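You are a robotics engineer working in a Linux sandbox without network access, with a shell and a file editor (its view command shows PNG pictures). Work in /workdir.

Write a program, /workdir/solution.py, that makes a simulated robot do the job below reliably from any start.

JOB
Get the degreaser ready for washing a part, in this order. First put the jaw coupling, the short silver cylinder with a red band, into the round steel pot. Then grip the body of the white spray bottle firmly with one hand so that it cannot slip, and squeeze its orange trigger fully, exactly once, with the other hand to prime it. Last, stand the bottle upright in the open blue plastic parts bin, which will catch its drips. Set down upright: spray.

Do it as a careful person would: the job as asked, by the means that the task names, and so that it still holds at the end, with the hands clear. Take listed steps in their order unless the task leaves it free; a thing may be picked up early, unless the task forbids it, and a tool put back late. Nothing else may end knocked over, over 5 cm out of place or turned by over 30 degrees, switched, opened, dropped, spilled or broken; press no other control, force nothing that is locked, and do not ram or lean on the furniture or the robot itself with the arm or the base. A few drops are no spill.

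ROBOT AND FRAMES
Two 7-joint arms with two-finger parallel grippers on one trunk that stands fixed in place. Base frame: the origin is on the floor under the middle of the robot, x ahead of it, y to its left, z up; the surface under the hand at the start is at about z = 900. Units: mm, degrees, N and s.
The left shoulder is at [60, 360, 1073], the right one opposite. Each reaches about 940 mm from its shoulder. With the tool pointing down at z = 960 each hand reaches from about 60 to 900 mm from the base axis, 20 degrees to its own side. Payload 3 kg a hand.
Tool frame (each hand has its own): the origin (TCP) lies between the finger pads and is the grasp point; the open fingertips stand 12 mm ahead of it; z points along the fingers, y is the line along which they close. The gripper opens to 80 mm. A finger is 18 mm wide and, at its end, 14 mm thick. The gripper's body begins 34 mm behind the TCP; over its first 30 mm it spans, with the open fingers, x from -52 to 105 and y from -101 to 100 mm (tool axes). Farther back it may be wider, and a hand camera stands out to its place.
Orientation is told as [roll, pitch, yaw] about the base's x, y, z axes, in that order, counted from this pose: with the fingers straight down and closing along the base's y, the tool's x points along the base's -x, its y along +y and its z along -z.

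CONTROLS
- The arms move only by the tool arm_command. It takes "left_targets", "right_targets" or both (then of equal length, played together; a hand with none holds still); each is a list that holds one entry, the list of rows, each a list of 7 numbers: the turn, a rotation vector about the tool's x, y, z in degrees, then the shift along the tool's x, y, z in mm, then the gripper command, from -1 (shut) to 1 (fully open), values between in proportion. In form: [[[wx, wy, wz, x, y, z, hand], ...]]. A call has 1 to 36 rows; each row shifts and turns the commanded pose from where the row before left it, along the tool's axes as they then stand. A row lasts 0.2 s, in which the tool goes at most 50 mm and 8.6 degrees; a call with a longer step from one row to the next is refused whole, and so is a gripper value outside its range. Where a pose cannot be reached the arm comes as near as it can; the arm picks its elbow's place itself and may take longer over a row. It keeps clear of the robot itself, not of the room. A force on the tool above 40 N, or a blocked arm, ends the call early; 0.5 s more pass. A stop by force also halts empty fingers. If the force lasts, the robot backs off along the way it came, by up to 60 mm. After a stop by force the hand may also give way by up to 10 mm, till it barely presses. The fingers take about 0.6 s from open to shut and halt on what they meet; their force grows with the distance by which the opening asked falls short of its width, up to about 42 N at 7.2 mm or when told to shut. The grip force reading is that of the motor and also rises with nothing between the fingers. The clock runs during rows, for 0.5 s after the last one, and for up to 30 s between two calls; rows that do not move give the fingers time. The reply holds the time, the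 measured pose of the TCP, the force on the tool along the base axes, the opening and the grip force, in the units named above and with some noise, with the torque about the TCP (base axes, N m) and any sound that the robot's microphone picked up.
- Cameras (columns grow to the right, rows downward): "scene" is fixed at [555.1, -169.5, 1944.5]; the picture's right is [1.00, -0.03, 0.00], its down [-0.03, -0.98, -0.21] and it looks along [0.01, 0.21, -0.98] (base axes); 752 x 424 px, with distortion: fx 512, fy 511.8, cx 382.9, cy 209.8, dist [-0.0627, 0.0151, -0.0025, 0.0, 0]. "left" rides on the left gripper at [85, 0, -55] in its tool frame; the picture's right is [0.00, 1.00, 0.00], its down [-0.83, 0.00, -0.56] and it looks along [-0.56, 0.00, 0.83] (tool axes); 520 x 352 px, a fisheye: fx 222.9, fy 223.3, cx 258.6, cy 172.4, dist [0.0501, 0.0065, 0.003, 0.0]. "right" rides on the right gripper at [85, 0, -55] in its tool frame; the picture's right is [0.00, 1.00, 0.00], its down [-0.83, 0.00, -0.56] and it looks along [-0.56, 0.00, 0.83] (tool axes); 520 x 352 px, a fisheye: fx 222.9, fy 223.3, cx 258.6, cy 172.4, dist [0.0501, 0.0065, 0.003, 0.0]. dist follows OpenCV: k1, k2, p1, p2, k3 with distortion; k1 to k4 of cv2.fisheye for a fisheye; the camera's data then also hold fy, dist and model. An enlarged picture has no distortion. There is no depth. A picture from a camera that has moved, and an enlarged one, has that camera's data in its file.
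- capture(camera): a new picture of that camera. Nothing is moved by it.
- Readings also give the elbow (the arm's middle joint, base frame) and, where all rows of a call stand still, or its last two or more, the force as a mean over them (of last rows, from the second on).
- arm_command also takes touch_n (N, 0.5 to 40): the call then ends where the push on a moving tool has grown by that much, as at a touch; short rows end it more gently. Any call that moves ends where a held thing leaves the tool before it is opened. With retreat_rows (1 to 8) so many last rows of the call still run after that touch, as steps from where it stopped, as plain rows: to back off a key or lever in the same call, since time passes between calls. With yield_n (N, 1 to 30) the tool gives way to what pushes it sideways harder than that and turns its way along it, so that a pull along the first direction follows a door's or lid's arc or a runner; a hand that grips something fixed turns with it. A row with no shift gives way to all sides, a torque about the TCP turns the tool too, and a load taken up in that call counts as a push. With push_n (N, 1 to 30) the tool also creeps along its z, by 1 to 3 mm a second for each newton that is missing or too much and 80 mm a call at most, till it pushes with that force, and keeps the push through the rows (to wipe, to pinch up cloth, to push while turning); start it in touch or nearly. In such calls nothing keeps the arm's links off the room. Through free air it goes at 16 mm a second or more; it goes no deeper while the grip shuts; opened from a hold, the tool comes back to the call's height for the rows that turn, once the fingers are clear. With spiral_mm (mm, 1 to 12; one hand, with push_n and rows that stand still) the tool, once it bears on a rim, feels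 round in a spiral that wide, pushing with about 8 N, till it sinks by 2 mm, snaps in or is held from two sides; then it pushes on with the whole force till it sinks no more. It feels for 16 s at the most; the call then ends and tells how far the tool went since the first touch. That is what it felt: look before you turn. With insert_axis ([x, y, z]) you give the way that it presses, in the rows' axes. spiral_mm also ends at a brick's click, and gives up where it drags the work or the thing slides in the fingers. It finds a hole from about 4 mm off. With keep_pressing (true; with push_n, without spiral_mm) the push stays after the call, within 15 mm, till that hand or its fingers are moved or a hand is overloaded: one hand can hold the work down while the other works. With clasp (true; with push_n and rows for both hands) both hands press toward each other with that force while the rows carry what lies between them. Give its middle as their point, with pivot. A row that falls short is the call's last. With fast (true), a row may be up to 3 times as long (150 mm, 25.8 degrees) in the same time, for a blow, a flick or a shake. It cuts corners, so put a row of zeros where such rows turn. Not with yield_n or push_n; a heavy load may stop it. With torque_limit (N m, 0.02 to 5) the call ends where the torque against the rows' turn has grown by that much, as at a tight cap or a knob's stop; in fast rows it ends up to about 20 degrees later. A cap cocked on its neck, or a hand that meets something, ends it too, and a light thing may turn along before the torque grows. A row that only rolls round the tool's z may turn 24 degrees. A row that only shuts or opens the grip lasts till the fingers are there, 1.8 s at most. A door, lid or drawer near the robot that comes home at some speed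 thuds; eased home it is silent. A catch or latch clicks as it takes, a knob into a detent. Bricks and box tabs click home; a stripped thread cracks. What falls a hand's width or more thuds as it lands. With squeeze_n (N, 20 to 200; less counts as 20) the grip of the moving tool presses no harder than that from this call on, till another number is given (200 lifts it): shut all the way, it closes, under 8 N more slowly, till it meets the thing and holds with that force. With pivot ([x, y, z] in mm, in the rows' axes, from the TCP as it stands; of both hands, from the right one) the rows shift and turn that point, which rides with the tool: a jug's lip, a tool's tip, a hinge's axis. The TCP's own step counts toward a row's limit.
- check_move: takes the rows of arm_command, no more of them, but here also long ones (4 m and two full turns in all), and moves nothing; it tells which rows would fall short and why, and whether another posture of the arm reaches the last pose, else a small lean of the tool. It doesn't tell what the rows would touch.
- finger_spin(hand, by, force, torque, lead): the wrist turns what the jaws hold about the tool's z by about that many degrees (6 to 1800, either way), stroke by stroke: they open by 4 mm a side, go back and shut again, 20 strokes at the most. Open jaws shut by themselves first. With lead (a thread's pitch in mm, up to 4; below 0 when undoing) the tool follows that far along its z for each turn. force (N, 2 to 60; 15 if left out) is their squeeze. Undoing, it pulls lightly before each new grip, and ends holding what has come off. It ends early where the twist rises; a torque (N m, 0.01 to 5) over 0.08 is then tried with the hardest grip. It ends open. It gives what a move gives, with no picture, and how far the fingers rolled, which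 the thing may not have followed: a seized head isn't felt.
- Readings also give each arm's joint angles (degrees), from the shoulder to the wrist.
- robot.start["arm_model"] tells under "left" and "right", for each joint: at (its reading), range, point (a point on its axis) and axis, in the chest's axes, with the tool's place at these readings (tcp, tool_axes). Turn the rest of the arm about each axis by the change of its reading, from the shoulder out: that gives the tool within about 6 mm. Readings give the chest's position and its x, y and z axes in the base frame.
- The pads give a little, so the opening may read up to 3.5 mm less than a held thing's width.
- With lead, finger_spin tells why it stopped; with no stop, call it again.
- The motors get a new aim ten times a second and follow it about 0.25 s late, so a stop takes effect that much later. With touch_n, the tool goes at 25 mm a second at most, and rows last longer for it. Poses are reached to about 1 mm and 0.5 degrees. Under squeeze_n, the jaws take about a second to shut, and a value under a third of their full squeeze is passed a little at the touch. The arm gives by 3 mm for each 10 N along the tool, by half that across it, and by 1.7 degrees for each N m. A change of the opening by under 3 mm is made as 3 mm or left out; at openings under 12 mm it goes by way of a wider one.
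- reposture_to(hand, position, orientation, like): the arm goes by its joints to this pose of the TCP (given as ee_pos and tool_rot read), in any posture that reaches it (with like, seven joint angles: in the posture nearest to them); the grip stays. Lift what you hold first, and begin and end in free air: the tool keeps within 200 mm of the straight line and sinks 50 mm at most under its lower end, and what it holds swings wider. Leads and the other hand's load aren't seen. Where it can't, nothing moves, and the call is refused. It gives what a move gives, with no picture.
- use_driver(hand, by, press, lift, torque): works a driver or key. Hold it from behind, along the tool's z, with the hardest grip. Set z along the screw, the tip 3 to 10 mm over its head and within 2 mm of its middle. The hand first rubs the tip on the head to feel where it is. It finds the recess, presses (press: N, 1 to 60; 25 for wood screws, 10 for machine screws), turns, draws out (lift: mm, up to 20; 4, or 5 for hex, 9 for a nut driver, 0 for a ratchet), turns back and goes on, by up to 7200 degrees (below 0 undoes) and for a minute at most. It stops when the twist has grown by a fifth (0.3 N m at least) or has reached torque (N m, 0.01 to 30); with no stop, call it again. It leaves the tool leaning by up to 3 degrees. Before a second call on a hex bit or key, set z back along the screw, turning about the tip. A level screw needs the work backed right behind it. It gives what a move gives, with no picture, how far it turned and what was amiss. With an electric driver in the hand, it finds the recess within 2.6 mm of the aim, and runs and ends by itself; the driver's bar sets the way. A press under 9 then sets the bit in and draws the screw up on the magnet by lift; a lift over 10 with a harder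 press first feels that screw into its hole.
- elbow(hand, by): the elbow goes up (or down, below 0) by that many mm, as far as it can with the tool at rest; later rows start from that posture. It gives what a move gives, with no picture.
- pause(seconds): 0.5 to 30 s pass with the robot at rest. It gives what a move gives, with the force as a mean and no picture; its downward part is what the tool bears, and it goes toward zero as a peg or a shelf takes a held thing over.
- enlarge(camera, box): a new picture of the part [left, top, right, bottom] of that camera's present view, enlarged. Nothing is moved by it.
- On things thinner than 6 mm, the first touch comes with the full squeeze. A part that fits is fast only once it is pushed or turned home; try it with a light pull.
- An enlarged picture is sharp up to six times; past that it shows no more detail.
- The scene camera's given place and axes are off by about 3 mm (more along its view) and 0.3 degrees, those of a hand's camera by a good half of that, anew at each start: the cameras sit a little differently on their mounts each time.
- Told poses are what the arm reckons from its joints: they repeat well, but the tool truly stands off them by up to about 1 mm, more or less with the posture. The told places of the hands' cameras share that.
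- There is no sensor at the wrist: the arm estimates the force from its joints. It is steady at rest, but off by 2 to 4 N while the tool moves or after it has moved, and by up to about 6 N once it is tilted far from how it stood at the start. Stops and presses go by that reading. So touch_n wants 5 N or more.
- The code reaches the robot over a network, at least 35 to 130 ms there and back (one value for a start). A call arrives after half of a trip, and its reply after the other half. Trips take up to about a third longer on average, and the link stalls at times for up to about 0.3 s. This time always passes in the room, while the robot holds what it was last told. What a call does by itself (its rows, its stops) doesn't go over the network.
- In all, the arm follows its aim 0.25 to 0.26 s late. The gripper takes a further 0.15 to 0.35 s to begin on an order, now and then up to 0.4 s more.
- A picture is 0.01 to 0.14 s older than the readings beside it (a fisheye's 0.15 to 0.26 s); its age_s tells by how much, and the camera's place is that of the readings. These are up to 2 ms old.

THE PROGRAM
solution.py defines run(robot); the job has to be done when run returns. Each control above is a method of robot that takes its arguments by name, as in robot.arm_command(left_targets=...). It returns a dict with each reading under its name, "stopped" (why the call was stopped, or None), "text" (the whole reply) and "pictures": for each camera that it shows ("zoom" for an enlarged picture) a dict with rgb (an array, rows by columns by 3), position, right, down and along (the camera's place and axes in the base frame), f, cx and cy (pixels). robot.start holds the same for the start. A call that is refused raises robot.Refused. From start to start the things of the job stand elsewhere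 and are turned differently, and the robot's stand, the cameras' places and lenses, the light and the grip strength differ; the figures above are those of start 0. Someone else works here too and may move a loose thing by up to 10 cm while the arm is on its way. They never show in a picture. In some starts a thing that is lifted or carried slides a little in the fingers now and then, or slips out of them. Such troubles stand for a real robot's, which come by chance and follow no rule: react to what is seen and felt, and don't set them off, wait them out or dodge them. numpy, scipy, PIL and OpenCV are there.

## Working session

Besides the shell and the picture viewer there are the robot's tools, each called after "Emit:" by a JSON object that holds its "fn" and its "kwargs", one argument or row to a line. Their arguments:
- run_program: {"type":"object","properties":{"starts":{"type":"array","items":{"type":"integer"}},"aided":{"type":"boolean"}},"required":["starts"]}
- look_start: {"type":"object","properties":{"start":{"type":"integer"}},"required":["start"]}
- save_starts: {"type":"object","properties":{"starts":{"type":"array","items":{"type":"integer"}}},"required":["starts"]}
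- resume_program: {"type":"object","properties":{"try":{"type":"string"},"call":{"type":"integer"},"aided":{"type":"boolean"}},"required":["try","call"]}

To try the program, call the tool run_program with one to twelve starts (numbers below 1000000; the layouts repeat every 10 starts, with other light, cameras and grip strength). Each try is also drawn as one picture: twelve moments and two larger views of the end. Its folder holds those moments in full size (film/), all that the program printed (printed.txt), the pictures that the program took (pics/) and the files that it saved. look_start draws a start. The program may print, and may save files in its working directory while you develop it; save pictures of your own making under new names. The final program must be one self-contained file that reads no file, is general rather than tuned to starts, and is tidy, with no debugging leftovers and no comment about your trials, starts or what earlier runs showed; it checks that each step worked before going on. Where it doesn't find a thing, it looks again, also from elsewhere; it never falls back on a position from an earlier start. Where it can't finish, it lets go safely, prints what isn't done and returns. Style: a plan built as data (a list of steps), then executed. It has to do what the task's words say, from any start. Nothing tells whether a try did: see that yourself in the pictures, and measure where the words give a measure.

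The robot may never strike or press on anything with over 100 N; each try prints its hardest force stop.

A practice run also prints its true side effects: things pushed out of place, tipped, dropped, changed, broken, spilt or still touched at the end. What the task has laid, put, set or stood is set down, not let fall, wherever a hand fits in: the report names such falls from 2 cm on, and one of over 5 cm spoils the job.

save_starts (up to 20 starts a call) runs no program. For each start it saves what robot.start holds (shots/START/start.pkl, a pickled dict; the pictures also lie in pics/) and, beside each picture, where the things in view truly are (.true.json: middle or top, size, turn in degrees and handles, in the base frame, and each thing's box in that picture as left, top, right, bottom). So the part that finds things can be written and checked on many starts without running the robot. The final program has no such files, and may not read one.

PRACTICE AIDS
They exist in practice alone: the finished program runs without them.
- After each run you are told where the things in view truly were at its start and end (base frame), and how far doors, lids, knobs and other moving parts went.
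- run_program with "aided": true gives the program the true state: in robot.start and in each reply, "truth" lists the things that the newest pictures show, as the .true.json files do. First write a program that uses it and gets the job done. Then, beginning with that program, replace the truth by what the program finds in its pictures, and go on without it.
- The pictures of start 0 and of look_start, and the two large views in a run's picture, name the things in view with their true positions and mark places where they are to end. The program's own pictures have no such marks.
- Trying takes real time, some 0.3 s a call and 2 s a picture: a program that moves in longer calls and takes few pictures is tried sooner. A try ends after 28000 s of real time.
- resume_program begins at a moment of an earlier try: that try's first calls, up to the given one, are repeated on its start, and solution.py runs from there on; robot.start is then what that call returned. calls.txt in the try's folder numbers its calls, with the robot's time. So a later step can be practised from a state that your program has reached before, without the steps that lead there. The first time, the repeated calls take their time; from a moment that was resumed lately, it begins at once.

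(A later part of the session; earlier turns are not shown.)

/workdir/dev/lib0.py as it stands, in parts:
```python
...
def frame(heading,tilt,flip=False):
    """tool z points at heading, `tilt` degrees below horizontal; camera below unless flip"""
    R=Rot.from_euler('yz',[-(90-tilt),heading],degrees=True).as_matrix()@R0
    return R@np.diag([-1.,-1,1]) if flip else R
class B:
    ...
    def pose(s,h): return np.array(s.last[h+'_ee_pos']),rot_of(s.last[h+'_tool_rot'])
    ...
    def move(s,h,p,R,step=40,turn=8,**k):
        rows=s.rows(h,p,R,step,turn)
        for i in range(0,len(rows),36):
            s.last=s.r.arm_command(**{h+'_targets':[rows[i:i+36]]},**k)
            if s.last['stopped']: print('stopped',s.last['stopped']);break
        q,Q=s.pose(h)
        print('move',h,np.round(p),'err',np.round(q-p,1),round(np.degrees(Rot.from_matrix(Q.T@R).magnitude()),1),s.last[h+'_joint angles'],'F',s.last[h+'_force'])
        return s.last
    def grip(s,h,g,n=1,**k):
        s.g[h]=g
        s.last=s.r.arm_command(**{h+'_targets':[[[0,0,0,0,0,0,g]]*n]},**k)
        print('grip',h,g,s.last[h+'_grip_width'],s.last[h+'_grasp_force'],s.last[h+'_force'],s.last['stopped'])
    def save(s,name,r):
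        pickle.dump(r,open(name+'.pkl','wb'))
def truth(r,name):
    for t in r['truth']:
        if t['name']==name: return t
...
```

```bash
cd /workdir; cat src/10_vision.py
```

```text
# --------------------------------------------------------------------------------------------
# Seeing
# --------------------------------------------------------------------------------------------

def ramp(value, zero, one):
    return np.clip((value - zero) / (one - zero), 0.0, 1.0)


def plane_grid(x_range, y_range, z, step):
    """Points of a level plane, as an array of rows (y) by columns (x) by 3."""
    x, y = np.meshgrid(np.arange(*x_range, step), np.arange(*y_range, step))
    return np.stack([x, y, np.full_like(x, z, dtype=float)], -1)


class View:
    """A picture with its camera. Colours are judged against the colour of the bench's wood."""

    def __init__(self, picture, wood=None):
        self.picture = picture
        self.position = np.asarray(picture["position"], float)
        self.axes = np.array([picture["right"], picture["down"], picture["along"]], float)
        self.rgb = picture["rgb"].astype(np.float32) + 4.0
        self.wood = self._wood_colour() if wood is None else wood

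    def _wood_colour(self):
        rgb = self.colours(plane_grid(BENCH_X, BENCH_Y, TABLE_Z, 10.0)).reshape(-1, 3)
        red, green, blue = rgb.T
        woody = ((red > 1.05 * green) & (red < 1.5 * green) & (green > 1.12 * blue)
                 & (green < 1.7 * blue) & (red > 45))
        return np.median(rgb[woody], 0) if woody.sum() > 50 else np.array([140.0, 114.0, 85.0])

    def project(self, points):
        """Pixel columns and rows of points; what lies behind the camera lands outside."""
        pic = self.picture
        x, y, z = np.moveaxis((points - self.position) @ self.axes.T, -1, 0)
        k = pic.get("dist")
        if pic.get("model") == "fisheye":
            r = np.hypot(x, y) + 1e-9
            t = np.arctan2(r, z)
            bent = t * np.polyval([k[3], k[2], k[1], k[0], 1.0], t * t) / r
            u, v, seen = x * bent, y * bent, t < 1.1
        else:
            u, v = x / np.maximum(z, 1.0), y / np.maximum(z, 1.0)
            r2 = u * u + v * v
            seen = (z > 1.0) & (r2 < 4.0)
            if k is not None:
                gain = np.polyval([k[4], k[1], k[0], 1.0], r2)
                u, v = (u * gain + 2 * k[2] * u * v + k[3] * (r2 + 2 * u * u),
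                        v * gain + 2 * k[3] * u * v + k[2] * (r2 + 2 * v * v))
        pixels = np.stack([pic["cx"] + pic["f"] * u, pic["cy"] + pic.get("fy", pic["f"]) * v], -1)
        return np.where(seen[..., None], pixels, -100.0)

    def colours(self, grid):
        """The picture's colour at each point of a grid; zero where it isn't in the picture."""
        pixels = self.project(grid).astype(np.float32)
        return cv2.remap(self.rgb, pixels, None, cv2.INTER_LINEAR, borderValue=0)

    def tones(self, grid):
        """How much each point of a grid looks like each colour (0 to 1), and its log brightness."""
        rgb = self.colours(grid)
        seen = (rgb.min(-1) > 3.0).astype(np.float32)
        red, green, blue = np.moveaxis(np.log(np.maximum(rgb, 1.0) / self.wood), -1, 0)
        warmth = red - blue
        redness = red - green - 0.7 * (green - blue)
        plain = seen * ramp(abs(redness), 0.3, 0.15)
        grey = plain * ramp(warmth, -0.14, -0.36) * ramp(warmth, -1.1, -0.85)
        tones = {
            "seen": seen,
            "light": green * seen,
            "wood": seen * ramp(abs(warmth), 0.28, 0.16) * ramp(abs(redness), 0.14, 0.08)
                    * ramp(green, -1.3, -1.0),
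            "grey": grey,
            "white": grey * ramp(green, -0.6, -0.2),
            "orange": seen * ramp(warmth, 0.15, 0.5) * ramp(redness, 0.9, 0.6)
                      * ramp(redness, -0.35, -0.2),
            "red": seen * ramp(redness, 0.35, 0.7) * ramp(warmth, -0.1, 0.2),
            "blue": seen * ramp(green - blue, -0.76, -0.92) * ramp(warmth, -1.0, -1.3),
        }
        tones["label"] = np.minimum(tones["grey"] + tones["orange"] + tones["red"], 1.0)
        return {name: tone.astype(np.float32) for name, tone in tones.items()}


def ring_mean(image, step, inner, outer):
    """The mean of a level map over a ring round each of its cells."""
    reach = int(outer / step) + 1
    r = np.hypot(*np.mgrid[-reach:reach + 1, -reach:reach + 1]) * step
    kernel = ramp(r, outer + step / 2, outer - step / 2)
    if inner > 0:
        kernel *= ramp(r, inner - step / 2, inner + step / 2)
    return cv2.filter2D(image, -1, kernel / kernel.sum(), borderType=cv2.BORDER_CONSTANT)


def peaks(score, grid, count, spacing):
    """The best few points of a score map, each with its score."""
    score, found = score.copy(), []
    for _ in range(count):
        best = np.unravel_index(np.argmax(score), score.shape)
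        found.append((float(score[best]), grid[best]))
        score[apart(grid, grid[best]) < spacing] = -1.0
    return found


def search_grid(near, radius, z, step):
    """A level grid round a place, or over the whole bench."""
    if near is None:
        return plane_grid(BENCH_X, BENCH_Y, z, step)
    return plane_grid((near[0] - radius, near[0] + radius), (near[1] - radius, near[1] + radius),
                      z, step)


class RoundThing:
    """A thing that is found by the rings that its round top shows."""

    def __init__(self, radius, height, likeness):
        self.radius, self.height, self.likeness = radius, height, likeness
        self.outline = np.array([[*(radius * unit(a))[:2], z]
                                 for a in range(0, 360, 30) for z in (0, height)])

    def find(self, view, near=None, radius=0.0, step=2.0):
        """The best match in the view as (score, place)."""
        foot = TABLE_Z if near is None else near[2]
        grid = search_grid(near, radius + 1.4 * self.radius, foot + self.height, step)
        tones = view.tones(grid)
        score = self.likeness(lambda tone, inner, outer: ring_mean(tones[tone], step, inner, outer))
        if near is not None:
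            score[apart(grid, near) > radius] = 0.0
        best, point = peaks(score, grid, 1, step)[0]
        return best, np.array([point[0], point[1], foot, 0.0])


def coupling_likeness(ring):
    """A bright disc with a dark bore, and the red band beside or under it."""
    bore = np.tanh(ring("light", 8.5, 12) - ring("light", 3, 7.5))
    edge = np.maximum(ring("light", 21, 24.5) - ring("light", 25.5, 29), 0.0)
    return ring("white", 10, 23) * np.maximum(bore, 0.0) ** 0.5 * (0.5 + 0.5 * np.tanh(3 * edge))


def pot_likeness(ring):
    """A grey disc with a thin bright rim."""
    edge = np.maximum(ring("grey", 43, 48) - ring("grey", 49.5, 55), 0.0)
    rim = ring("light", 46.2, 48.2) - (ring("light", 42.5, 45.2) + ring("light", 49.2, 52)) / 2
    return ring("grey", 0, 43) ** 2 * edge ** 0.5 * (0.3 + 0.7 * np.tanh(5 * np.maximum(rim, 0.0)))


class SolidThing:
    """A thing that is found by laying the outlines of its convex parts over the picture."""

    WEIGHTS = {"orange": 3.0, "white": 1.0, "label": 0.5, "blue": 1.0}

    def __init__(self, parts, hint, judged_by):
        self.parts = [(tone, np.array(points, float)) for tone, points in parts]
        self.outline = np.vstack([points for _, points in self.parts])
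        self.splits = np.cumsum([len(points) for _, points in self.parts])[:-1]
        self.tones = sorted({tone for tone, _ in parts})
        self.hint, self.judged_by = hint, judged_by

    def find(self, view, near=None, radius=0.0):
        """The best match in the view, turned any way, as (score, place)."""
        foot = TABLE_Z if near is None else near[2]
        grid = search_grid(near, radius + 70.0, foot, 4.0)
        hint = self.hint(lambda tone, z, inner, outer:
                         ring_mean(view.tones(grid + [0, 0, z])[tone], 4.0, inner, outer))
        if near is not None:
            hint[apart(grid, near) > radius] = 0.0
        matches = [(0.0, np.array([0.0, 0.0, foot, 0.0]))]
        for score, point in peaks(hint, grid, 3, 70.0):
            if score > 0.05:
                overlay = Overlay(self, view, np.append(point, 0.0), 100, blur=1.2)
                turned = sorted((np.append(point, yaw) for yaw in range(-180, 180, 15)),
                                key=overlay.gain, reverse=True)
                place = max((overlay.climb(start, (12, 12, 0, 10), 2) for start in turned[:5]),
                            key=overlay.gain)
                matches.append(self.refine(view, place))
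        return max(matches, key=lambda match: match[0])

    def refine(self, view, place, steps=(4, 4, 0, 4)):
        """The best match near a place, as (score, place); a step of 0 holds that number."""
        overlay = Overlay(self, view, place, 400, blur=1.0)
        place = overlay.climb(place, steps, 5)
        place[3] = wrap(place[3])
        return overlay.agreement(place), place


class Overlay:
    """A distortion-free cut of a view round a thing, on which the thing's model is drawn."""

    def __init__(self, thing, view, place, size, blur):
        self.thing, self.eye, self.size = thing, view.position, size
        rays = placed(thing.outline, place) - self.eye
        rays /= np.linalg.norm(rays, axis=1, keepdims=True)
        along = rays.max(0) + rays.min(0)
        along /= np.linalg.norm(along)
        right = view.axes[0] - along * (view.axes[0] @ along)
        right /= np.linalg.norm(right)
        self.axes = np.array([right, np.cross(along, right), along])
        local = rays @ self.axes.T
        self.f = size / 2 / min(1.3 * abs(local[:, :2] / local[:, 2:]).max(), 1.5)
        cut = plane_grid((0, size), (0, size), self.f, 1.0) - [size / 2, size / 2, 0]
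        tones = view.tones(self.eye + cut @ self.axes)
        self.seen = tones["seen"]
        self.maps = {tone: cv2.GaussianBlur(tones[tone], (0, 0), blur) for tone in thing.tones}
        self.gains = {tone: thing.WEIGHTS[tone] * (2 * self.maps[tone] - 1) * self.seen
                      for tone in thing.tones}

    def masks(self, place):
        """Where each of the thing's colours shows if it stands at the place."""
        thing = self.thing
        local = (placed(thing.outline, place) - self.eye) @ self.axes.T
        pixels = 16 * (self.f * local[:, :2] / np.maximum(local[:, 2:], 1.0) + self.size / 2)
        pixels = np.split(pixels.round().astype(np.int32), thing.splits)
        eye = (self.eye - place[:3]) @ np.array([unit(place[3]), unit(place[3] + 90), [0, 0, 1]]).T
        depth = [np.linalg.norm(eye - np.clip(eye, p.min(0), p.max(0))) for _, p in thing.parts]
        drawn = np.zeros((self.size, self.size), np.uint8)
        for i in np.argsort(depth)[::-1]:
            number = 1 + thing.tones.index(thing.parts[i][0])
            cv2.fillConvexPoly(drawn, cv2.convexHull(pixels[i]), number, shift=4)
        return {tone: (drawn == 1 + i).view(np.uint8) for i, tone in enumerate(thing.tones)}

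    def gain(self, place):
        return sum(cv2.mean(self.gains[tone], mask)[0] * cv2.countNonZero(mask)
                   for tone, mask in self.masks(place).items())

    def agreement(self, place):
        """The share of the telling parts that shows their colour; 0 if most are out of view."""
        masks = self.masks(place)
        shares = []
        for tone in self.thing.judged_by:
            seen = cv2.mean(self.seen, masks[tone])[0]
            shares.append(cv2.mean(self.maps[tone], masks[tone])[0] / seen if seen > 0.5 else 0.0)
        return min(shares)

    def climb(self, place, steps, halvings):
        """Move the place uphill in ever smaller steps."""
        moves = [move for move in np.diag(np.array(steps, float)) if move.any()]
        moves += [a + sign * b for i, a in enumerate(moves) for b in moves[:i] for sign in (1, -1)]
        place, best = np.array(place, float), self.gain(place)
        for level in range(halvings):
            for _ in range(8):
                before = best
                for move in moves:
                    for trial in (place + move / 2 ** level, place - move / 2 ** level):
                        gain = self.gain(trial)
                        if gain > best:
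                            place, best = trial, gain
                if best == before:
                    break
        return place


def lofted(*sections):
    """Points on level sections (z, half length, half width, squareness)."""
    c, s = unit(np.arange(0.0, 360.0, 15.0))[:, :2].T
    return np.vstack([np.column_stack([a * np.sign(c) * abs(c) ** (2 / n),
                                       b * np.sign(s) * abs(s) ** (2 / n), np.full(len(c), z)])
                      for z, a, b, n in sections])


def slab(half_width, *profile):
    """Points of a side profile (u, z) drawn out to both sides."""
    return [(u, v, z) for u, z in profile for v in (-half_width, half_width)]


BOTTLE_PARTS = [
    ("label", lofted((0, 48, 26, 2.8), (6, 52, 29, 2.8), (95, 52, 29, 2.8))),
    ("white", lofted((95, 52, 29, 2.8), (108, 50, 27.5, 2.7), (120, 45, 24.5, 2.6),
                     (132, 39, 21.3, 2.5))),
    ("white", lofted((132, 39, 21.3, 2.5), (160, 25, 19.5, 2.2), (181, 14.5, 14.3, 2))),
    ("white", lofted((181, 14, 14, 2), (209, 14, 14, 2))),
    ("orange", lofted((209, 16.5, 16.5, 2), (227, 16.5, 16.5, 2))),
    ("orange", lofted((227, 11, 11, 2), (239, 11, 11, 2))),
    ("white", slab(11.5, (-35, 239), (10, 239), (41, 246), (43.5, 249), (43.5, 268), (41, 270),
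                   (-19, 267), (-27, 264), (-33, 256))),
    ("white", slab(11.5, (-35, 246), (-39.5, 231), (-33, 225.5), (-17, 238))),
    ("orange", slab(8, (44, 251.5), (57.5, 251.5), (57.5, 267), (44, 267))),
    ("orange", slab(6.5, (31, 244), (40, 246), (47, 221), (39, 221))),
    ("orange", slab(6.5, (39, 221), (47, 221), (44.5, 201), (38.5, 201))),
]
BIN_PARTS = [("blue", slab(BIN_HALF_WIDTH, (-BIN_HALF_LENGTH, 0), (-BIN_HALF_LENGTH, BIN_HEIGHT),
                           (60, BIN_HEIGHT), (BIN_HALF_LENGTH, 42), (BIN_HALF_LENGTH, 0)))]


def bottle_hint(ring):
    """White at the head and the shoulder, with orange near the collar."""
    return (ring("white", 262, 0, 10) * ring("white", 130, 0, 18)
            * ramp(ring("orange", 235, 0, 60), 0.0, 0.04) * (1.1 - ring("white", 262, 35, 60)))


def bin_hint(ring):
    return ring("blue", 45, 0, 100)


THINGS = {
    "coupling": RoundThing(COUPLING_RADIUS, COUPLING_HEIGHT, coupling_likeness),
    "pot": RoundThing(POT_RADIUS, POT_HEIGHT, pot_likeness),
    "bottle": SolidThing(BOTTLE_PARTS, bottle_hint, ("orange", "white")),
    "bin": SolidThing(BIN_PARTS, bin_hint, ("blue",)),
}
```

```bash
cd /workdir; cat src/20_arm.py; cat dev/util.py; cat dev/lib0.py
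```

```text
# --------------------------------------------------------------------------------------------
# Foreseeing what a move of an arm does
# --------------------------------------------------------------------------------------------

MIN_GAP = 10.0  # least room that a planned move leaves round the arm
CLUTTER_HEIGHT = 45.0  # allowed for whatever else lies on the bench

# Upright blocks with round corners: (u of the middle, half length, half width, rounding, foot, top)
BLOCKS = {
    "coupling": [(0, 0, 0, COUPLING_RADIUS, 0, COUPLING_HEIGHT)],
    "pot": [(0, 0, 0, POT_RADIUS, 0, POT_HEIGHT)],
    "bin": [(0, BIN_HALF_LENGTH, BIN_HALF_WIDTH, 0, 0, BIN_HEIGHT)],
    "bottle": [(0, 27, 3, 26, 0, 125), (0, 20, 0, 22, 125, 165), (0, 3, 0, 19, 165, 226),
               (9, 49, 12, 0, 226, 270), (39, 9, 7, 0, 200, 226)],
}

# Balls (x, y, z, radius) that cover the hand and the last link, in the tool's axes
HAND_BALLS = np.array(
    [(0, y, z, 24) for y in (-82, -50, -17, 17, 50, 82) for z in (-55, -93)]
    + [(0, side * 47, 2, 12) for side in (-1, 1)] + [(0, side * 58, -20, 13) for side in (-1, 1)]
    + [(-40, 0, -64, 25), (91, 0, -67, 22), (50, 0, -84, 20), (0, 68, -132, 30), (0, -65, -112, 18),
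       (0, 0, -135, 46), (0, 0, -175, 48), (0, 0, -215, 52), (0, 0, -255, 48)], float)
COUPLING_BALLS = np.array([(0, 0, 30, 34)], float)
# Balls that cover the bottle, in its own frame
BOTTLE_BALLS = np.array([(u, 0, z, 33) for u in (-24, 24) for z in (29, 85)]
                        + [(0, 0, 145, 35), (-15, 0, 248, 30), (32, 0, 245, 32)], float)


def thing_gap(name, place, points):
    """Distance from points to a thing."""
    offset = points - place[..., :3]
    u = abs((offset * unit(place[..., 3])).sum(-1)[..., None] - [b[0] for b in BLOCKS[name]])
    v = abs((offset * unit(place[..., 3] + 90.0)).sum(-1))[..., None]
    _, length, width, rounding, foot, top = np.array(BLOCKS[name], float).T
    level = np.hypot(np.maximum(u - length, 0), np.maximum(v - width, 0)) - rounding
    upright = np.maximum(foot - offset[..., 2:], offset[..., 2:] - top)
    return np.hypot(np.maximum(level, 0), np.maximum(upright, 0)).min(-1)


class Bench:
    """What a move has to keep clear of: the bench, the things, the clutter and the other arm."""

    CELL = 5.0

    def __init__(self, things, room, arm_balls=None):
        self.things, self.room, self.arm_balls = things, room, arm_balls

    @classmethod
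    def mapped(cls, things, views):
        """Clutter is assumed wherever no view shows bare wood and no known thing stands."""
        grid = plane_grid(BENCH_X, BENCH_Y, TABLE_Z, cls.CELL)
        bare = np.max([view.tones(grid)["wood"] for view in views], 0) > 0.5
        for name, place in things.items():
            bare |= thing_gap(name, place, grid) < 22.0
        clutter = cv2.morphologyEx((~bare).astype(np.uint8), cv2.MORPH_OPEN, np.ones((2, 2)))
        return cls(things, cls.CELL * cv2.distanceTransform(1 - clutter, cv2.DIST_L2, 5))

    def without(self, *names):
        return Bench({n: p for n, p in self.things.items() if n not in names},
                     self.room, self.arm_balls)

    def with_thing(self, name, place):
        return Bench({**self.things, name: place}, self.room, self.arm_balls)

    def with_arm(self, balls):
        return Bench(self.things, self.room, balls)

    def clutter_room(self, points):
        """Level distance to the nearest clutter; none is left outside the map."""
        column = np.round((points[..., 0] - BENCH_X[0]) / self.CELL).astype(int)
        row = np.round((points[..., 1] - BENCH_Y[0]) / self.CELL).astype(int)
        rows, columns = self.room.shape
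        inside = (row >= 0) & (row < rows) & (column >= 0) & (column < columns)
        return self.room[row.clip(0, rows - 1), column.clip(0, columns - 1)] * inside

    def floor_room(self, points):
        """Level distance from points on the bench to the nearest thing of any kind."""
        return np.min([self.clutter_room(points)]
                      + [thing_gap(name, place, points) for name, place in self.things.items()], 0)

    def gap(self, balls, table=True):
        """The least room round each set of balls (sets by balls by 4)."""
        points, height = balls[..., :3], balls[..., 2] - TABLE_Z
        gap = np.hypot(self.clutter_room(points), np.maximum(height - CLUTTER_HEIGHT, 0))
        if table:
            gap = np.minimum(gap, height)
        for name, place in self.things.items():
            gap = np.minimum(gap, thing_gap(name, place, points))
        if self.arm_balls is not None:
            other = self.arm_balls[:, :3]
            squared = (points ** 2).sum(-1)[..., None] + (other ** 2).sum(-1) - 2 * points @ other.T
            gap = np.minimum(gap, (np.sqrt(abs(squared)) - self.arm_balls[:, 3]).min(-1))
        return (gap - balls[..., 3]).min(-1)


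class Arm:
    """An arm's kinematics, for many moves at once. The arm takes the least joint motion."""

    def __init__(self, model, chest_position, chest_axes):
        chest = np.array(chest_axes, float)
        self.rest = np.radians(model["at"])
        self.limits = np.radians(model["range"]).T
        self.points = np.array(model["point"]) @ chest + chest_position
        self.axes = np.array(model["axis"]) @ chest
        self.axes /= np.linalg.norm(self.axes, axis=1, keepdims=True)
        self.crosses = [np.cross(np.eye(3), axis) for axis in self.axes]
        self.tcp = np.array(model["tcp"]) @ chest + chest_position
        self.tool = Rotation.from_matrix((np.array(model["tool_axes"]) @ chest).T).as_matrix()
        self.shoulder = self.points[1]

    def forward(self, joints):
        """The TCP, the tool's axes, and each joint's point and axis."""
        turn, shift = np.tile(np.eye(3), (len(joints), 1, 1)), np.zeros((len(joints), 3))
        points, axes = [], []
        for i, cross in enumerate(self.crosses):
            points.append(turn @ self.points[i] + shift)
            axes.append(turn @ self.axes[i])
            angle = (joints[:, i] - self.rest[i])[:, None, None]
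            turn = turn @ (np.eye(3) + np.sin(angle) * cross + (1 - np.cos(angle)) * (cross @ cross))
            shift = points[-1] - turn @ self.points[i]
        return turn @ self.tcp + shift, turn @ self.tool, np.stack(points, 1), np.stack(axes, 1)

    @staticmethod
    def _on_tool(balls, tcp, tool):
        centres = balls[:, :3] @ tool.transpose(0, 2, 1) + tcp[:, None]
        return np.dstack([centres, np.broadcast_to(balls[:, 3], centres.shape[:2])])

    def _cover(self, tcp, tool, points, axes):
        upper, elbow, wrist, side = points[:, 2], points[:, 3], points[:, 4], axes[:, 5]
        back = axes[:, 4] * np.sign(((elbow - wrist) * axes[:, 4]).sum(-1))[:, None]
        flange = tcp - 207.0 * tool[..., 2]
        links = [(upper, 75), (elbow, 80), (wrist + 330 * back, 65), (wrist + 260 * back, 60),
                 (wrist + 195 * back + 45 * side, 55), (wrist + 130 * back + 75 * side, 42),
                 (wrist + 65 * back + 80 * side, 45), (wrist + 75 * side, 58), (wrist, 60),
                 ((wrist + flange) / 2, 55)]
        links = np.stack([np.column_stack([c, np.full(len(c), r)]) for c, r in links], 1)
        return np.concatenate([links, self._on_tool(HAND_BALLS, tcp, tool)], 1)

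    def balls(self, joints):
        """Balls that cover the arm in one posture."""
        return self._cover(*self.forward(joints[None]))[0]

    def trace(self, joints, start, goal, bench=None, load=None):
        """Follow straight moves. Gives the joints at their ends and a cost, infinite if they fail."""
        start, goal = np.broadcast_arrays(np.atleast_2d(start), np.atleast_2d(goal))
        joints = np.array(np.broadcast_to(joints, (len(goal), 7)))
        span = np.maximum(np.linalg.norm((goal - start)[:, :3], axis=1),
                          4.0 * abs(goal - start)[:, 3:].max(1))
        steps = int(np.clip(span.max(initial=0.0) / 25.0, 3, 22))
        cost = span / 300.0
        state = self.forward(joints)
        for share in np.append(np.arange(1, steps + 1) / steps, 1.0):
            aim = start + share * (goal - start)
            tcp, tool, points, axes = state
            twist = np.cross(tool, tool_axes(aim[:, 3], aim[:, 4]), axis=1).sum(2) / 2
            error = np.hstack([(aim[:, :3] - tcp) / 1000.0, twist])
            jacobian = np.dstack([np.cross(axes, tcp[:, None] - points) / 1000.0, axes])
            square = jacobian.transpose(0, 2, 1) @ jacobian + 1e-5 * np.eye(6)
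            change = (jacobian @ np.linalg.solve(square, error[..., None]))[..., 0]
            joints += change.clip(-0.5, 0.5)
            state = self.forward(joints)
            cost += 0.15 * abs(change).sum(1) + self._strain(joints) / steps
            cost[abs(change).max(1) > 0.1 + 0.012 * span / steps] = np.inf
            if bench is not None:
                gap = bench.gap(self._cover(*state))
                if load is not None:
                    gap = np.minimum(gap, bench.gap(self._on_tool(load, *state[:2]), table=False))
                cost += np.where(gap < MIN_GAP, np.inf, 4 * ramp(gap, 50.0, MIN_GAP) ** 2 / steps)
        cost[np.linalg.norm(state[0] - goal[:, :3], axis=1) > 3.0] = np.inf
        return joints, cost

    def _strain(self, joints):
        """A cost for postures near a joint's end or near full stretch."""
        slack = np.degrees(np.minimum(joints - self.limits[0], self.limits[1] - joints))
        slack[:, 3] = np.minimum(slack[:, 3], np.degrees(joints[:, 3]) - 32.0)
        return np.where(slack.min(1) < 6.0, np.inf, 2 * (ramp(slack, 30.0, 6.0) ** 2).sum(1))

    def route(self, joints, start, goal, bench, load=None, then=(), level=False):
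        """A clear way to a pose, after which the moves `then` (pose, bench, load) work as well.

        Gives the waypoints and the joints after the last move, or None. A `level` way keeps the
        tilt and the height, as for an upright load.
        """
        random = np.random.default_rng(0)
        for count in (60, 400):
            shares = np.stack([random.uniform(0, 0.5, count), random.uniform(0.5, 1, count)])
            detours = random.uniform([-220, -220, 0, -30, -10], [120, 220, 260, 30, 40],
                                     (2, count, 5)) * random.uniform(0, 1, (count, 1))
            shares[:, :8] = [[1 / 3] + [0] * 7, [2 / 3] + [1] * 7]
            detours[:, :8] = 0.0
            ways = start + shares[..., None] * (goal - start) + detours
            ways[:, 1:8, 2] = np.maximum(ways[:, 1:8, 2], TABLE_Z + np.linspace(160, 460, 7))
            ways[..., 4] = np.minimum(ways[..., 4], 90.0)
            if level:
                ways[..., 2], ways[..., 4] = max(start[2], goal[2]), goal[4]
            moves = [(ways[0], bench, load), (ways[1], bench, load), (goal, bench, load), *then]
            ends, total, at = joints, 0.0, np.tile(start, (count, 1))
            for pose, obstacles, held in moves:
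                ends, cost = self.trace(ends, at, pose, obstacles, held)
                total, at = total + cost, np.broadcast_to(pose, at.shape)
            best = int(np.argmin(total))
            if np.isfinite(total[best]):
                return ([goal] if best == 0 else [*ways[:, best], goal]), ends[best]
        return None


import json,pickle,glob,os,sys,time
import numpy as np, cv2
def load(*parts):
    g={}
    src=''.join(open(p).read() for p in sorted(glob.glob('/workdir/src/*.py')) if not parts or os.path.basename(p)[:2] in parts)
    open('/tmp/cat_src.py','w').write(src)
    exec(compile(src,'/tmp/cat_src.py','exec'),g); return g
NAMES={'jaw coupling':'coupling','oil pot':'pot','degreaser spray':'bottle','blue parts bin':'bin'}
def places(things):
    out={}
    for t in things:
        n=NAMES.get(t['name'])
        if not n: continue
        c=t.get('centre',t.get('top')); z=t['foot_top_z'][0] if 'foot_top_z' in t else 900.
        p=np.array([c[0],c[1],z,t['yaw']],float)
        if n=='bottle':
            p[3]=(p[3]+360)%360-180; p[:2]-=3.0*np.array([np.cos(np.radians(p[3])),np.sin(np.radians(p[3]))])
        if n=='bin': p[3]=(p[3]-90+180)%360-180
        out[n]=p
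    return out
def shot(i):
    d=pickle.load(open(f'/workdir/shots/{i}/start.pkl','rb')); T=[]
    for c in ['scene','left','right']: T+=json.load(open(f'/workdir/shots/{i}/pics/000_{c}.true.json'))['things']
    return d,places(T)
import numpy as np, pickle, time
from scipy.spatial.transform import Rotation as Rot
R0=np.diag([-1.,1,-1])
def rot_of(rpy): return Rot.from_euler('xyz',rpy,degrees=True).as_matrix()@R0
def rpy_of(R):
    import warnings
    with warnings.catch_warnings():
        warnings.simplefilter('ignore')
        return Rot.from_matrix(R@R0).as_euler('xyz',degrees=True)
def frame(heading,tilt,flip=False):
    """tool z points at heading, `tilt` degrees below horizontal; camera below unless flip"""
    R=Rot.from_euler('yz',[-(90-tilt),heading],degrees=True).as_matrix()@R0
    return R@np.diag([-1.,-1,1]) if flip else R
class B:
    def __init__(s,robot):
        s.r=robot; s.last=robot.start; s.g={'left':1.,'right':1.}; s.n=0
    def pose(s,h): return np.array(s.last[h+'_ee_pos']),rot_of(s.last[h+'_tool_rot'])
    def rows(s,h,p,R,step=40,turn=8,g=None):
        p0,Ra=s.pose(h); p=np.array(p,float)
        rv=Rot.from_matrix(Ra.T@R).as_rotvec()
        n=max(1,int(np.ceil(max(np.linalg.norm(p-p0)/step,np.degrees(np.linalg.norm(rv))/turn))))
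        out=[];Rc=Ra
        for i in range(n):
            out.append([*np.degrees(rv/n),*(Rc.T@(p-p0)/n),s.g[h] if g is None else g])
            Rc=Rc@Rot.from_rotvec(rv/n).as_matrix()
        return [[float(v) for v in r] for r in out]
    def move(s,h,p,R,step=40,turn=8,**k):
        rows=s.rows(h,p,R,step,turn)
        for i in range(0,len(rows),36):
            s.last=s.r.arm_command(**{h+'_targets':[rows[i:i+36]]},**k)
            if s.last['stopped']: print('stopped',s.last['stopped']);break
        q,Q=s.pose(h)
        print('move',h,np.round(p),'err',np.round(q-p,1),round(np.degrees(Rot.from_matrix(Q.T@R).magnitude()),1),s.last[h+'_joint angles'],'F',s.last[h+'_force'])
        return s.last
    def grip(s,h,g,n=1,**k):
        s.g[h]=g
        s.last=s.r.arm_command(**{h+'_targets':[[[0,0,0,0,0,0,g]]*n]},**k)
        print('grip',h,g,s.last[h+'_grip_width'],s.last[h+'_grasp_force'],s.last[h+'_force'],s.last['stopped'])
    def save(s,name,r):
        pickle.dump(r,open(name+'.pkl','wb'))
def truth(r,name):
    for t in r['truth']:
        if t['name']==name: return t
def project(c,P):
    P=np.atleast_2d(P)-c['position']
    x,y,z=P@c['right'],P@c['down'],P@c['along']
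    d=c.get('dist')
    if c.get('model')=='fisheye':
        r=np.hypot(x,y)+1e-9; t=np.arctan2(r,z); td=t*(1+d[0]*t**2+d[1]*t**4+d[2]*t**6+d[3]*t**8)
        u,v=x/r*td,y/r*td
    else:
        u,v=x/z,y/z
        if d is not None:
            r2=u*u+v*v; k=1+d[0]*r2+d[1]*r2**2+d[4]*r2**3
            u,v=u*k+2*d[2]*u*v+d[3]*(r2+2*u*u),v*k+d[2]*(r2+2*v*v)+2*d[3]*u*v
    return np.stack([c['cx']+c['f']*u,c['cy']+c.get('fy',c['f'])*v],-1)
```

View /workdir/start0/pics/000_scene.png

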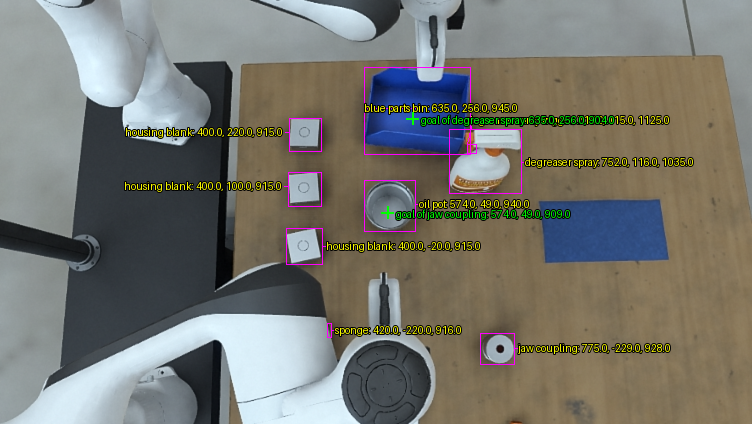

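```bash
cd /workdir; cat dev/e3.py; cat runs/005_start9/printed.txt | cut -c1-260 | head -80; cat dev/grips.py; ls runs/*
```

```text
def run(robot):
    b=B(robot)
    def tr(tag,names=('degreaser spray','degreaser spray trigger')):
        r=robot.capture(camera='scene')
        for n in names:
            t=truth(r,n); print('   T',tag,n,t and {k:t[k] for k in t if k in('centre','yaw','tilt','now','foot_top_z')})
        return r
    t=truth(robot.start,'degreaser spray'); nu=t['yaw']+180; nu=(nu+180)%360-180
    U=np.array([np.cos(np.radians(nu)),np.sin(np.radians(nu)),0]); Z=np.array([0,0,1.])
    o=np.array([*t['centre'][:2],900.])-3.5*U
    c=np.array(truth(robot.start,'jaw coupling')['centre']); pot=np.array(truth(robot.start,'oil pot')['centre']); bn=np.array(truth(robot.start,'blue parts bin')['top'])
    G=lambda w:w/40-1
    b.move('left',[400,480,1300],frame(0,90))
    b.move('right',[630,-300,1300],frame(0,90))
    b.move('right',[630,-300,1060],frame(-20,90))
    b.move('right',[*c[:2],1060],frame(-20,90))
    b.move('right',[*c[:2],959],frame(-20,90),step=25)
    b.grip('right',-1); print(b.last['text'])
    b.move('right',[*c[:2],1060],frame(-20,90),step=25); print(b.last['right_grip_width'],b.last['right_grasp_force'])
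    b.last=robot.pause(seconds=1);print(b.last['right_force'])
    tr('lifted',['jaw coupling'])
    b.move('right',[470,-300,1060],frame(0,90))
    b.move('right',[*pot[:2],1060],frame(0,90))
    robot.capture(camera='right')
    b.move('right',[*pot[:2],995],frame(0,90),step=20)
    b.move('right',[*pot[:2],955],frame(0,90),step=3,touch_n=6); print(b.last['text'])
    tr('down',['jaw coupling','oil pot'])
    b.grip('right',G(56)); print(b.last['text'])
    tr('open',['jaw coupling','oil pot'])
    b.move('right',[*pot[:2],1080],frame(0,90),step=15)
    tr('up',['jaw coupling','oil pot']); robot.capture(camera='right')
    b.grip('right',1)
    R=frame(nu,25); p=o-26*U+90*Z
    b.move('right',p-120*R[:,2]+150*Z,frame(nu,40))
    b.move('right',p-120*R[:,2],R); robot.capture(camera='right')
    b.move('right',p,R,step=10,touch_n=8)
    tr('at body')
    b.grip('right',-1); tr('gripped')
    Rs=frame(nu-90,15); ps=o+15.5*U+207*Z-3*Rs[:,2]
    b.move('left',ps-120*Rs[:,2]+[0,100,80],Rs)
    b.move('left',ps-100*Rs[:,2],Rs); robot.capture(camera='left')
    b.move('left',ps,Rs,step=10,touch_n=8); robot.capture(camera='left')
    tr('at trigger')
    s=float(Rs[:,1]@U)
    for w in (68,64,61,58,55,52,49,46,0):
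        sh=-0.5*3*s if 52<=w<=61 else 0
        b.last=robot.arm_command(left_targets=[[[0,0,0,0,sh,0,G(w)]]+[[0,0,0,0,0,0,G(w)]]*3])
        print(w,b.last['left_grip_width'],b.last['left_grasp_force'],b.last['left_force'],b.last['right_force'],b.last['left_ee_pos'],b.last['text'].split('chest axes')[1][60:])
        tr('sq')
    robot.capture(camera='left')
    b.last=robot.arm_command(left_targets=[[[0,0,0,0,0,0,1]]*2+[[0,0,0,0,5*s,0,1]]+[[0,0,0,0,0,0,1]]*3])
    tr('released')
    b.move('left',ps-80*Rs[:,2],Rs,step=15)
    b.grip('right',1); b.move('right',p-120*R[:,2],R,step=20); b.move('right',[450,-350,1250],frame(0,60))
    tr('free')
    pn=o+191*Z-3*Rs[:,2]
    b.grip('left',G(56))
    b.move('left',pn-6*Z-80*Rs[:,2],Rs); b.move('left',pn-6*Z,Rs,step=10,touch_n=8); tr('at neck')
    b.grip('left',G(40)); b.move('left',pn,Rs,step=5); b.grip('left',-1); tr('neck gripped')
    b.move('left',pn+115*Z,Rs,step=15); tr('lifted'); print(b.last['text'])
    for i in range(4):
        b.grip('left',-1,n=2); print(b.last['left_ee_pos'],b.last['left_tool_rot'])
    b.last=robot.pause(seconds=1);print(b.last['left_force'],b.last['left_wrist_torque'])
    Rb=frame(-45,15); pb=bn+191*Z-3*Rb[:,2]
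    b.move('left',pb+111*Z,Rb,step=25,turn=5); tr('over bin')
    b.move('left',pb+15*Z,Rb,step=15)
    b.move('left',pb-10*Z,Rb,step=3,touch_n=6); tr('down'); print(b.last['text'])
    b.grip('left',G(40)); tr('opened'); p,R=b.pose('left')
    b.move('left',p-80*R[:,2],R,step=10); tr('end')
move left [ 400  480 1300] err [-1.2 -0.1 -0.2] 0.2 [-2.8, -33.7, -11.0, 116.6, -6.0, 96.4, -12.7] F [-0.9, 0.5, 0.4]
move right [ 630 -300 1300] err [-0.1 -0.1  0.1] 0.2 [4.7, 5.6, 1.4, 77.6, -0.1, 96.6, 6.1] F [0.3, 3.4, -2.2]
move right [ 630 -300 1060] err [-1.4 -0.4  0.2] 0.1 [5.0, 4.8, 1.1, 114.2, -0.1, 61.1, 26.2] F [0.5, 0.7, 1.1]
move right [ 770. -253. 1060.] err [-0.2  0.8 -0.5] 0.3 [7.3, 32.5, 1.9, 73.8, -1.2, 74.0, 29.3] F [-0.5, -1.1, -2.9]
move right [ 770. -253.  959.] err [0.7 0.7 0.7] 0.1 [7.3, 36.5, 1.7, 82.1, -1.2, 61.5, 29.3] F [1.2, 0.8, -0.9]
grip right -1 0.0 32.4 [0.2, 3.0, 1.0] None
time_s: 10.2
left_ee_pos: [399.5, 479.7, 1300.3]
left_tool_rot: [0.0, -0.1, 0.0]
left_force: [-0.9, 0.4, 0.8]
left_mean force: [-0.71, 0.44, 0.78]
left_wrist_torque: [0.02, -0.12, -0.05]
left_grip_width: 80.0
left_grasp_force: 0.0
left_joint angles: [-2.8, -33.5, -10.9, 116.4, -6.1, 96.5, -12.6]
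left_elbow: [-48.0, 369.9, 1381.0]
right_ee_pos: [770.4, -252.8, 959.2]
right_tool_rot: [0.4, 0.0, -20.1]
right_force: [0.2, 3.0, 1.0]
right_mean force: [0.26, 2.7, 0.66]
right_wrist_torque: [-0.35, -0.11, -0.05]
right_grip_width: 0.0
right_grasp_force: 32.4
right_joint angles: [7.1, 36.3, 1.8, 82.6, -0.9, 60.9, 29.1]
right_elbow: [310.9, -326.0, 1278.8]
right joints allow a turn about the tool's z of: [100.0, -260.0]
chest position: [-0.0, -0.1, 1072.8]
chest axes: [[1.0, 0.0, 0.0], [0.0, 1.0, 0.0], [0.0, 0.0, 1.0]]
move right [ 770. -253. 1060.] err [-0.2  0.8 -0.2] 0.4 [7.4, 32.2, 1.8, 74.3, -1.1, 73.5, 28.8] F [1.5, 0.5, -2.8]
0.0 33.1
[1.4, -0.2, -2.4]
   T lifted jaw coupling {'centre': [838.0, -263.0, 928.0], 'yaw': -46.0, 'tilt': 0, 'foot_top_z': [900.0, 956.0]}
move right [ 470 -300 1060] err [-0.1  0.1  0.8] 0.4 [6.1, -22.4, 2.1, 143.7, 0.8, 58.7, 8.1] F [1.6, 1.5, -0.8]
move right [ 469.  163. 1060.] err [-1.7  1.   0.1] 0.1 [30.1, 22.9, 26.3, 91.5, -10.7, 68.2, 58.7] F [0.4, -0.5, -1.8]
move right [469. 163. 995.] err [-0.1  0.   0.8] 0.5 [30.3, 26.0, 25.2, 96.6, -12.3, 60.0, 59.0] F [3.2, 2.4, -0.4]
move right [469. 163. 955.] err [ 0.4 -0.1 -0.8] 0.2 [31.0, 28.8, 24.1, 98.7, -13.7, 55.3, 60.3] F [0.7, 1.3, 0.9]
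time_s: 24.1
left_ee_pos: [399.7, 479.7, 1299.9]
left_tool_rot: [0.0, -0.1, 0.0]
left_force: [-0.7, 0.4, 0.3]
left_wrist_torque: [-0.04, -0.03, 0.02]
left_grip_width: 80.0
left_grasp_force: 0.0
left_joint angles: [-2.8, -33.5, -10.9, 116.4, -6.0, 96.5, -12.6]
left_elbow: [-47.9, 370.0, 1380.9]
right_ee_pos: [469.4, 162.9, 954.2]
right_tool_rot: [0.2, 0.1, -0.1]
right_force: [0.7, 1.3, 0.9]
right_wrist_torque: [-0.11, -0.01, 0.03]
right_grip_width: 0.0
right_grasp_force: 32.4
right_joint angles: [31.0, 28.8, 24.1, 98.7, -13.7, 55.3, 60.3]
right_elbow: [230.0, -219.0, 1313.0]
right joints allow a turn about the tool's z of: [60.0, -290.0]
chest position: [-0.0, -0.1, 1072.8]
chest axes: [[1.0, 0.0, 0.0], [0.0, 1.0, 0.0], [0.0, 0.0, 1.0]]
   T down jaw coupling {'centre': [838.0, -263.0, 928.0], 'yaw': -46.0, 'tilt': 0, 'foot_top_z': [900.0, 956.0]}
   T down oil pot {'centre': [469.0, 163.0, 940.0], 'yaw': 77.0, 'tilt': 0, 'foot_top_z': [900.0, 980.0]}
grip right 0.3999999999999999 35.8 0.1 [0.8, 1.3, 1.1] None
time_s: 29.9
left_ee_pos: [399.7, 479.6, 1300.0]
left_tool_rot: [0.0, -0.1, 0.0]
left_force: [-0.7, 0.3, 0.3]
left_mean force: [-0.76, 0.36, 0.35]
left_wrist_torque: [-0.04, -0.04, 0.01]
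left_grip_width: 80.0
left_grasp_force: 0.1
left_joint angles: [-2.8, -33.5, -10.9, 116.4, -6.0, 96.5, -12.6]
left_elbow: [-47.9, 370.0, 1380.9]
right_ee_pos: [469.3, 163.0, 954.4]
right_tool_rot: [0.2, 0.1, -0.1]
right_force: [0.8, 1.3, 1.1]
right_mean force: [0.74, 1.23, 0.98]
right_wrist_torque: [-0.13, 0.0, 0.02]
right_grip_width: 35.8
right_grasp_force: 0.1
right_joint angles: [31.0, 28.8, 24.1, 98.7, -13.6, 55.3, 60.3]
right_elbow: [229.9, -219.0, 1314.0]
right joints allow a turn about the tool's z of: [60.0, -290.0]
chest position: [-0.0, -0.1, 1072.8]
import sys; sys.path.insert(0,'dev')
from util import *
g=load('00','10'); globals().update(g)
from scipy.spatial import ConvexHull
rng=np.random.default_rng(0)
def surf(p,n):
    h=ConvexHull(p); T=p[h.simplices]; A=np.linalg.norm(np.cross(T[:,1]-T[:,0],T[:,2]-T[:,0]),axis=1)
    i=rng.choice(len(T),n,p=A/A.sum()); w=rng.dirichlet([.6]*3,n); return np.vstack([(T[i]*w[...,None]).sum(1),p])
B=[surf(np.array(p,float),1500) for _,p in BOTTLE_PARTS]; lab=np.concatenate([[i]*len(b) for i,b in enumerate(B)]); B=np.vstack(B)
nm=['body','sh1','sh2','neck','collar','stem','head','tail','nozzle','trigU','trigL']
def boxd(P,lo,hi):
    lo=np.array(lo,float);hi=np.array(hi,float); q=np.maximum(lo-P,P-hi); return np.linalg.norm(np.maximum(q,0),axis=1)+np.minimum(q.max(1),0)
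def gaps(pose,w,back=(0,)):
    R=tool_axes(pose[3],pose[4]); out={}
    for b in back:
        P=(B-pose[:3])@R+[0,0,b]; Pa=P.copy(); Pa[:,1]=abs(Pa[:,1])
        parts={'palm':boxd(P,(-20,-101,-50),(20,101,-34)),'body':boxd(P,(-31,-101,-112),(31,101,-50)),'box':boxd(P,(-53,-17,-83),(-30,17,-46)),'cam':np.linalg.norm(P-[91,0,-67],axis=1)-22,
           'pad':boxd(Pa,(-9,w/2,-6),(9,w/2+14,12)),'fing':np.minimum(boxd(Pa,(-10,w/2+9,-15),(10,w/2+20,-6)),boxd(Pa,(-10.5,w/2+12,-34),(10.5,w/2+26,-15)))}
        for k,d in parts.items():
            i=d.argmin()
            if k not in out or d[i]<out[k][0]: out[k]=(d[i],nm[lab[i]])
    return ' '.join(f'{k} {v[0]:.0f}({v[1]})' for k,v in out.items())
def P(u,z,h,t,short=3): return backed(poses([u,0,z],h,t),short)
bk=range(0,80,8)
for t in (10,20):
  for a in (-25,-15,0,15,30,45,60):
    print('neck t',t,'a',a,'| in:',gaps(P(0,183,90-a,t),58,bk),'\n                 | up:',gaps(P(0,191,90-a,t),40))
for t in (10,15,20): print('trig',t,gaps(P(15.5,207,90,t),80,bk))
for t in (25,30,35):
  for z,u in((80,-30),(90,-27),(100,-24),(110,-20)): print('body',t,z,u,gaps(P(u,z,0,t,0),80,bk))
runs/002_start3:
pics

runs/003_start0:
a.pkl
b.pkl
c.pkl
calls.txt
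d.pkl
film
film.png
pics
printed.txt
solution.py

runs/004_start0:
a.pkl
a2.pkl
b.pkl
b2.pkl
bin.pkl
calls.txt
cp1.pkl
cp2.pkl
film
film.png
pics
pot1.pkl
pot2.pkl
printed.txt
solution.py

runs/005_start9:
calls.txt
film
film.png
pics
printed.txt
solution.py
```

```bash
cd /workdir; cat > dev/e4.py <<'EOF'
def run(robot):
    b=B(robot)
    def tr(tag,names=('degreaser spray','degreaser spray trigger'),cam='scene'):
        r=robot.capture(camera=cam)
        for n in names:
            t=truth(r,n); print('   T',tag,n,t and {k:t[k] for k in t if k in('centre','top','yaw','tilt','now','foot_top_z')})
        return r
    def bottle(cam='scene'):
        t=truth(robot.capture(camera=cam),'degreaser spray'); nu=t['yaw']+180; nu=(nu+180)%360-180
        U=np.array([np.cos(np.radians(nu)),np.sin(np.radians(nu)),0])
        return np.array([*t['centre'][:2],900.])-3.0*U,nu,U
    Z=np.array([0,0,1.])
    c=np.array(truth(robot.start,'jaw coupling')['centre']); pot=np.array(truth(robot.start,'oil pot')['centre']); bn=np.array(truth(robot.start,'blue parts bin')['top'])
    G=lambda w:w/40-1
    b.move('left',[400,480,1300],frame(0,90))
    b.move('right',[630,-300,1300],frame(0,90))
    b.move('right',[630,-300,1060],frame(-20,90))
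    for i in range(3):
        b.move('right',[*c[:2],1060],frame(-20,90))
        c2=np.array(truth(robot.capture(camera='right'),'jaw coupling')['centre'])
        if np.linalg.norm(c2-c)<2: break
        c=c2
    b.move('right',[*c[:2],959],frame(-20,90),step=25)
    tr('at coupling',['jaw coupling'],'right')
    b.grip('right',-1)
    b.move('right',[*c[:2],1060],frame(-20,90),step=25); print(b.last['right_grip_width'],b.last['right_grasp_force'])
    b.last=robot.pause(seconds=1);print(b.last['right_force'])
    tr('lifted',['jaw coupling'],'right')
    b.move('right',[470,-300,1060],frame(0,90))
    b.move('right',[*pot[:2],1060],frame(0,90))
    r=tr('over pot',['jaw coupling','oil pot'],'right'); b.save('overpot',r)
    pot=np.array(truth(r,'oil pot')['centre'])
    b.move('right',[*pot[:2],1060],frame(0,90))
    b.move('right',[*pot[:2],995],frame(0,90),step=20)
    b.move('right',[*pot[:2],955],frame(0,90),step=3,touch_n=6); print(b.last['text'])
    tr('down',['jaw coupling','oil pot'],'right')
    b.grip('right',G(55),n=3); print(b.last['text'])
    tr('open',['jaw coupling','oil pot'],'right')
    b.move('right',[*pot[:2],1080],frame(0,90),step=15)
    r=tr('up',['jaw coupling','oil pot'],'right'); b.save('inpot',r)
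    b.grip('right',1)
    o,nu,U=bottle()
    R=frame(nu,30); p=o-28*U+95*Z
    b.move('right',p-120*R[:,2]+150*Z,frame(nu,45))
    for i in range(3):
        b.move('right',p-100*R[:,2],R); o2,nu,U=bottle('right')
        if np.linalg.norm(o2-o)<2: break
        o=o2; R=frame(nu,30); p=o-28*U+95*Z
    b.move('right',p,R,step=10,touch_n=8)
    tr('at body')
    b.grip('right',-1); tr('gripped')
    o,nu,U=bottle()
    Rs=frame(nu-90,15); ps=o+15.5*U+205.5*Z-3*Rs[:,2]
    b.move('left',ps-120*Rs[:,2]+[0,100,80],Rs)
    b.move('left',ps-90*Rs[:,2],Rs); b.save('pretrig',robot.capture(camera='left'))
    b.move('left',ps,Rs,step=10,touch_n=8); b.save('attrig',robot.capture(camera='left'))
    tr('at trigger')
    s=float(Rs[:,1]@U)
    for w in (69,66,63,60,57,54,51,48,45,0):
        sh=-0.5*3*s if 54<=w<=63 else 0
        b.last=robot.arm_command(left_targets=[[[0,0,0,0,sh,0,G(w)]]+[[0,0,0,0,0,0,G(w)]]*3])
        print(w,b.last['left_grip_width'],b.last['left_grasp_force'],b.last['left_force'],b.last['right_force'],b.last['left_ee_pos'],b.last['text'].split('chest axes')[1][60:])
        tr('sq',cam='left')
    b.last=robot.arm_command(left_targets=[[[0,0,0,0,0,0,1]]*2+[[0,0,0,0,5*s,0,1]]+[[0,0,0,0,0,0,1]]*3])
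    tr('released')
    b.move('left',ps-80*Rs[:,2],Rs,step=15)
    b.grip('right',1); b.move('right',p-120*R[:,2],R,step=20); b.move('right',[450,-350,1250],frame(0,60))
    tr('free')
    o,nu,U=bottle()
    Rs=frame(nu-70,15)
    pn=o+190*Z-3*Rs[:,2]
    b.grip('left',G(58),n=3)
    b.move('left',pn-7*Z-80*Rs[:,2],Rs); b.save('preneck',robot.capture(camera='left')); b.move('left',pn-7*Z,Rs,step=10,touch_n=8); b.save('atneck',tr('at neck',cam='left'))
    b.grip('left',G(40),n=3); b.move('left',pn,Rs,step=5); b.grip('left',-1); tr('neck gripped')
    b.move('left',pn+115*Z,Rs,step=15); b.save('lifted',tr('lifted',cam='left')); print(b.last['text'])
    for i in range(4):
        b.grip('left',-1,n=2); print(b.last['left_ee_pos'],b.last['left_tool_rot'])
    b.last=robot.pause(seconds=1);print(b.last['left_force'],b.last['left_wrist_torque'])
    Rb=frame(-45,15); pb=bn+190*Z-3*Rb[:,2]; pb[2]=pn[2]+4
    b.move('left',pb+111*Z,Rb,step=25,turn=5); tr('over bin'); b.save('overbin',robot.capture(camera='left'))
    b.move('left',pb+15*Z,Rb,step=15)
    b.move('left',pb-10*Z,Rb,step=3,touch_n=6); tr('down'); print(b.last['text'])
    b.grip('left',G(40),n=3); tr('opened'); p,R=b.pose('left')
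    b.move('left',p-80*R[:,2],R,step=10); tr('end')
EOF
cat dev/lib0.py dev/e4.py > solution.py
```

```text
(no output)
```

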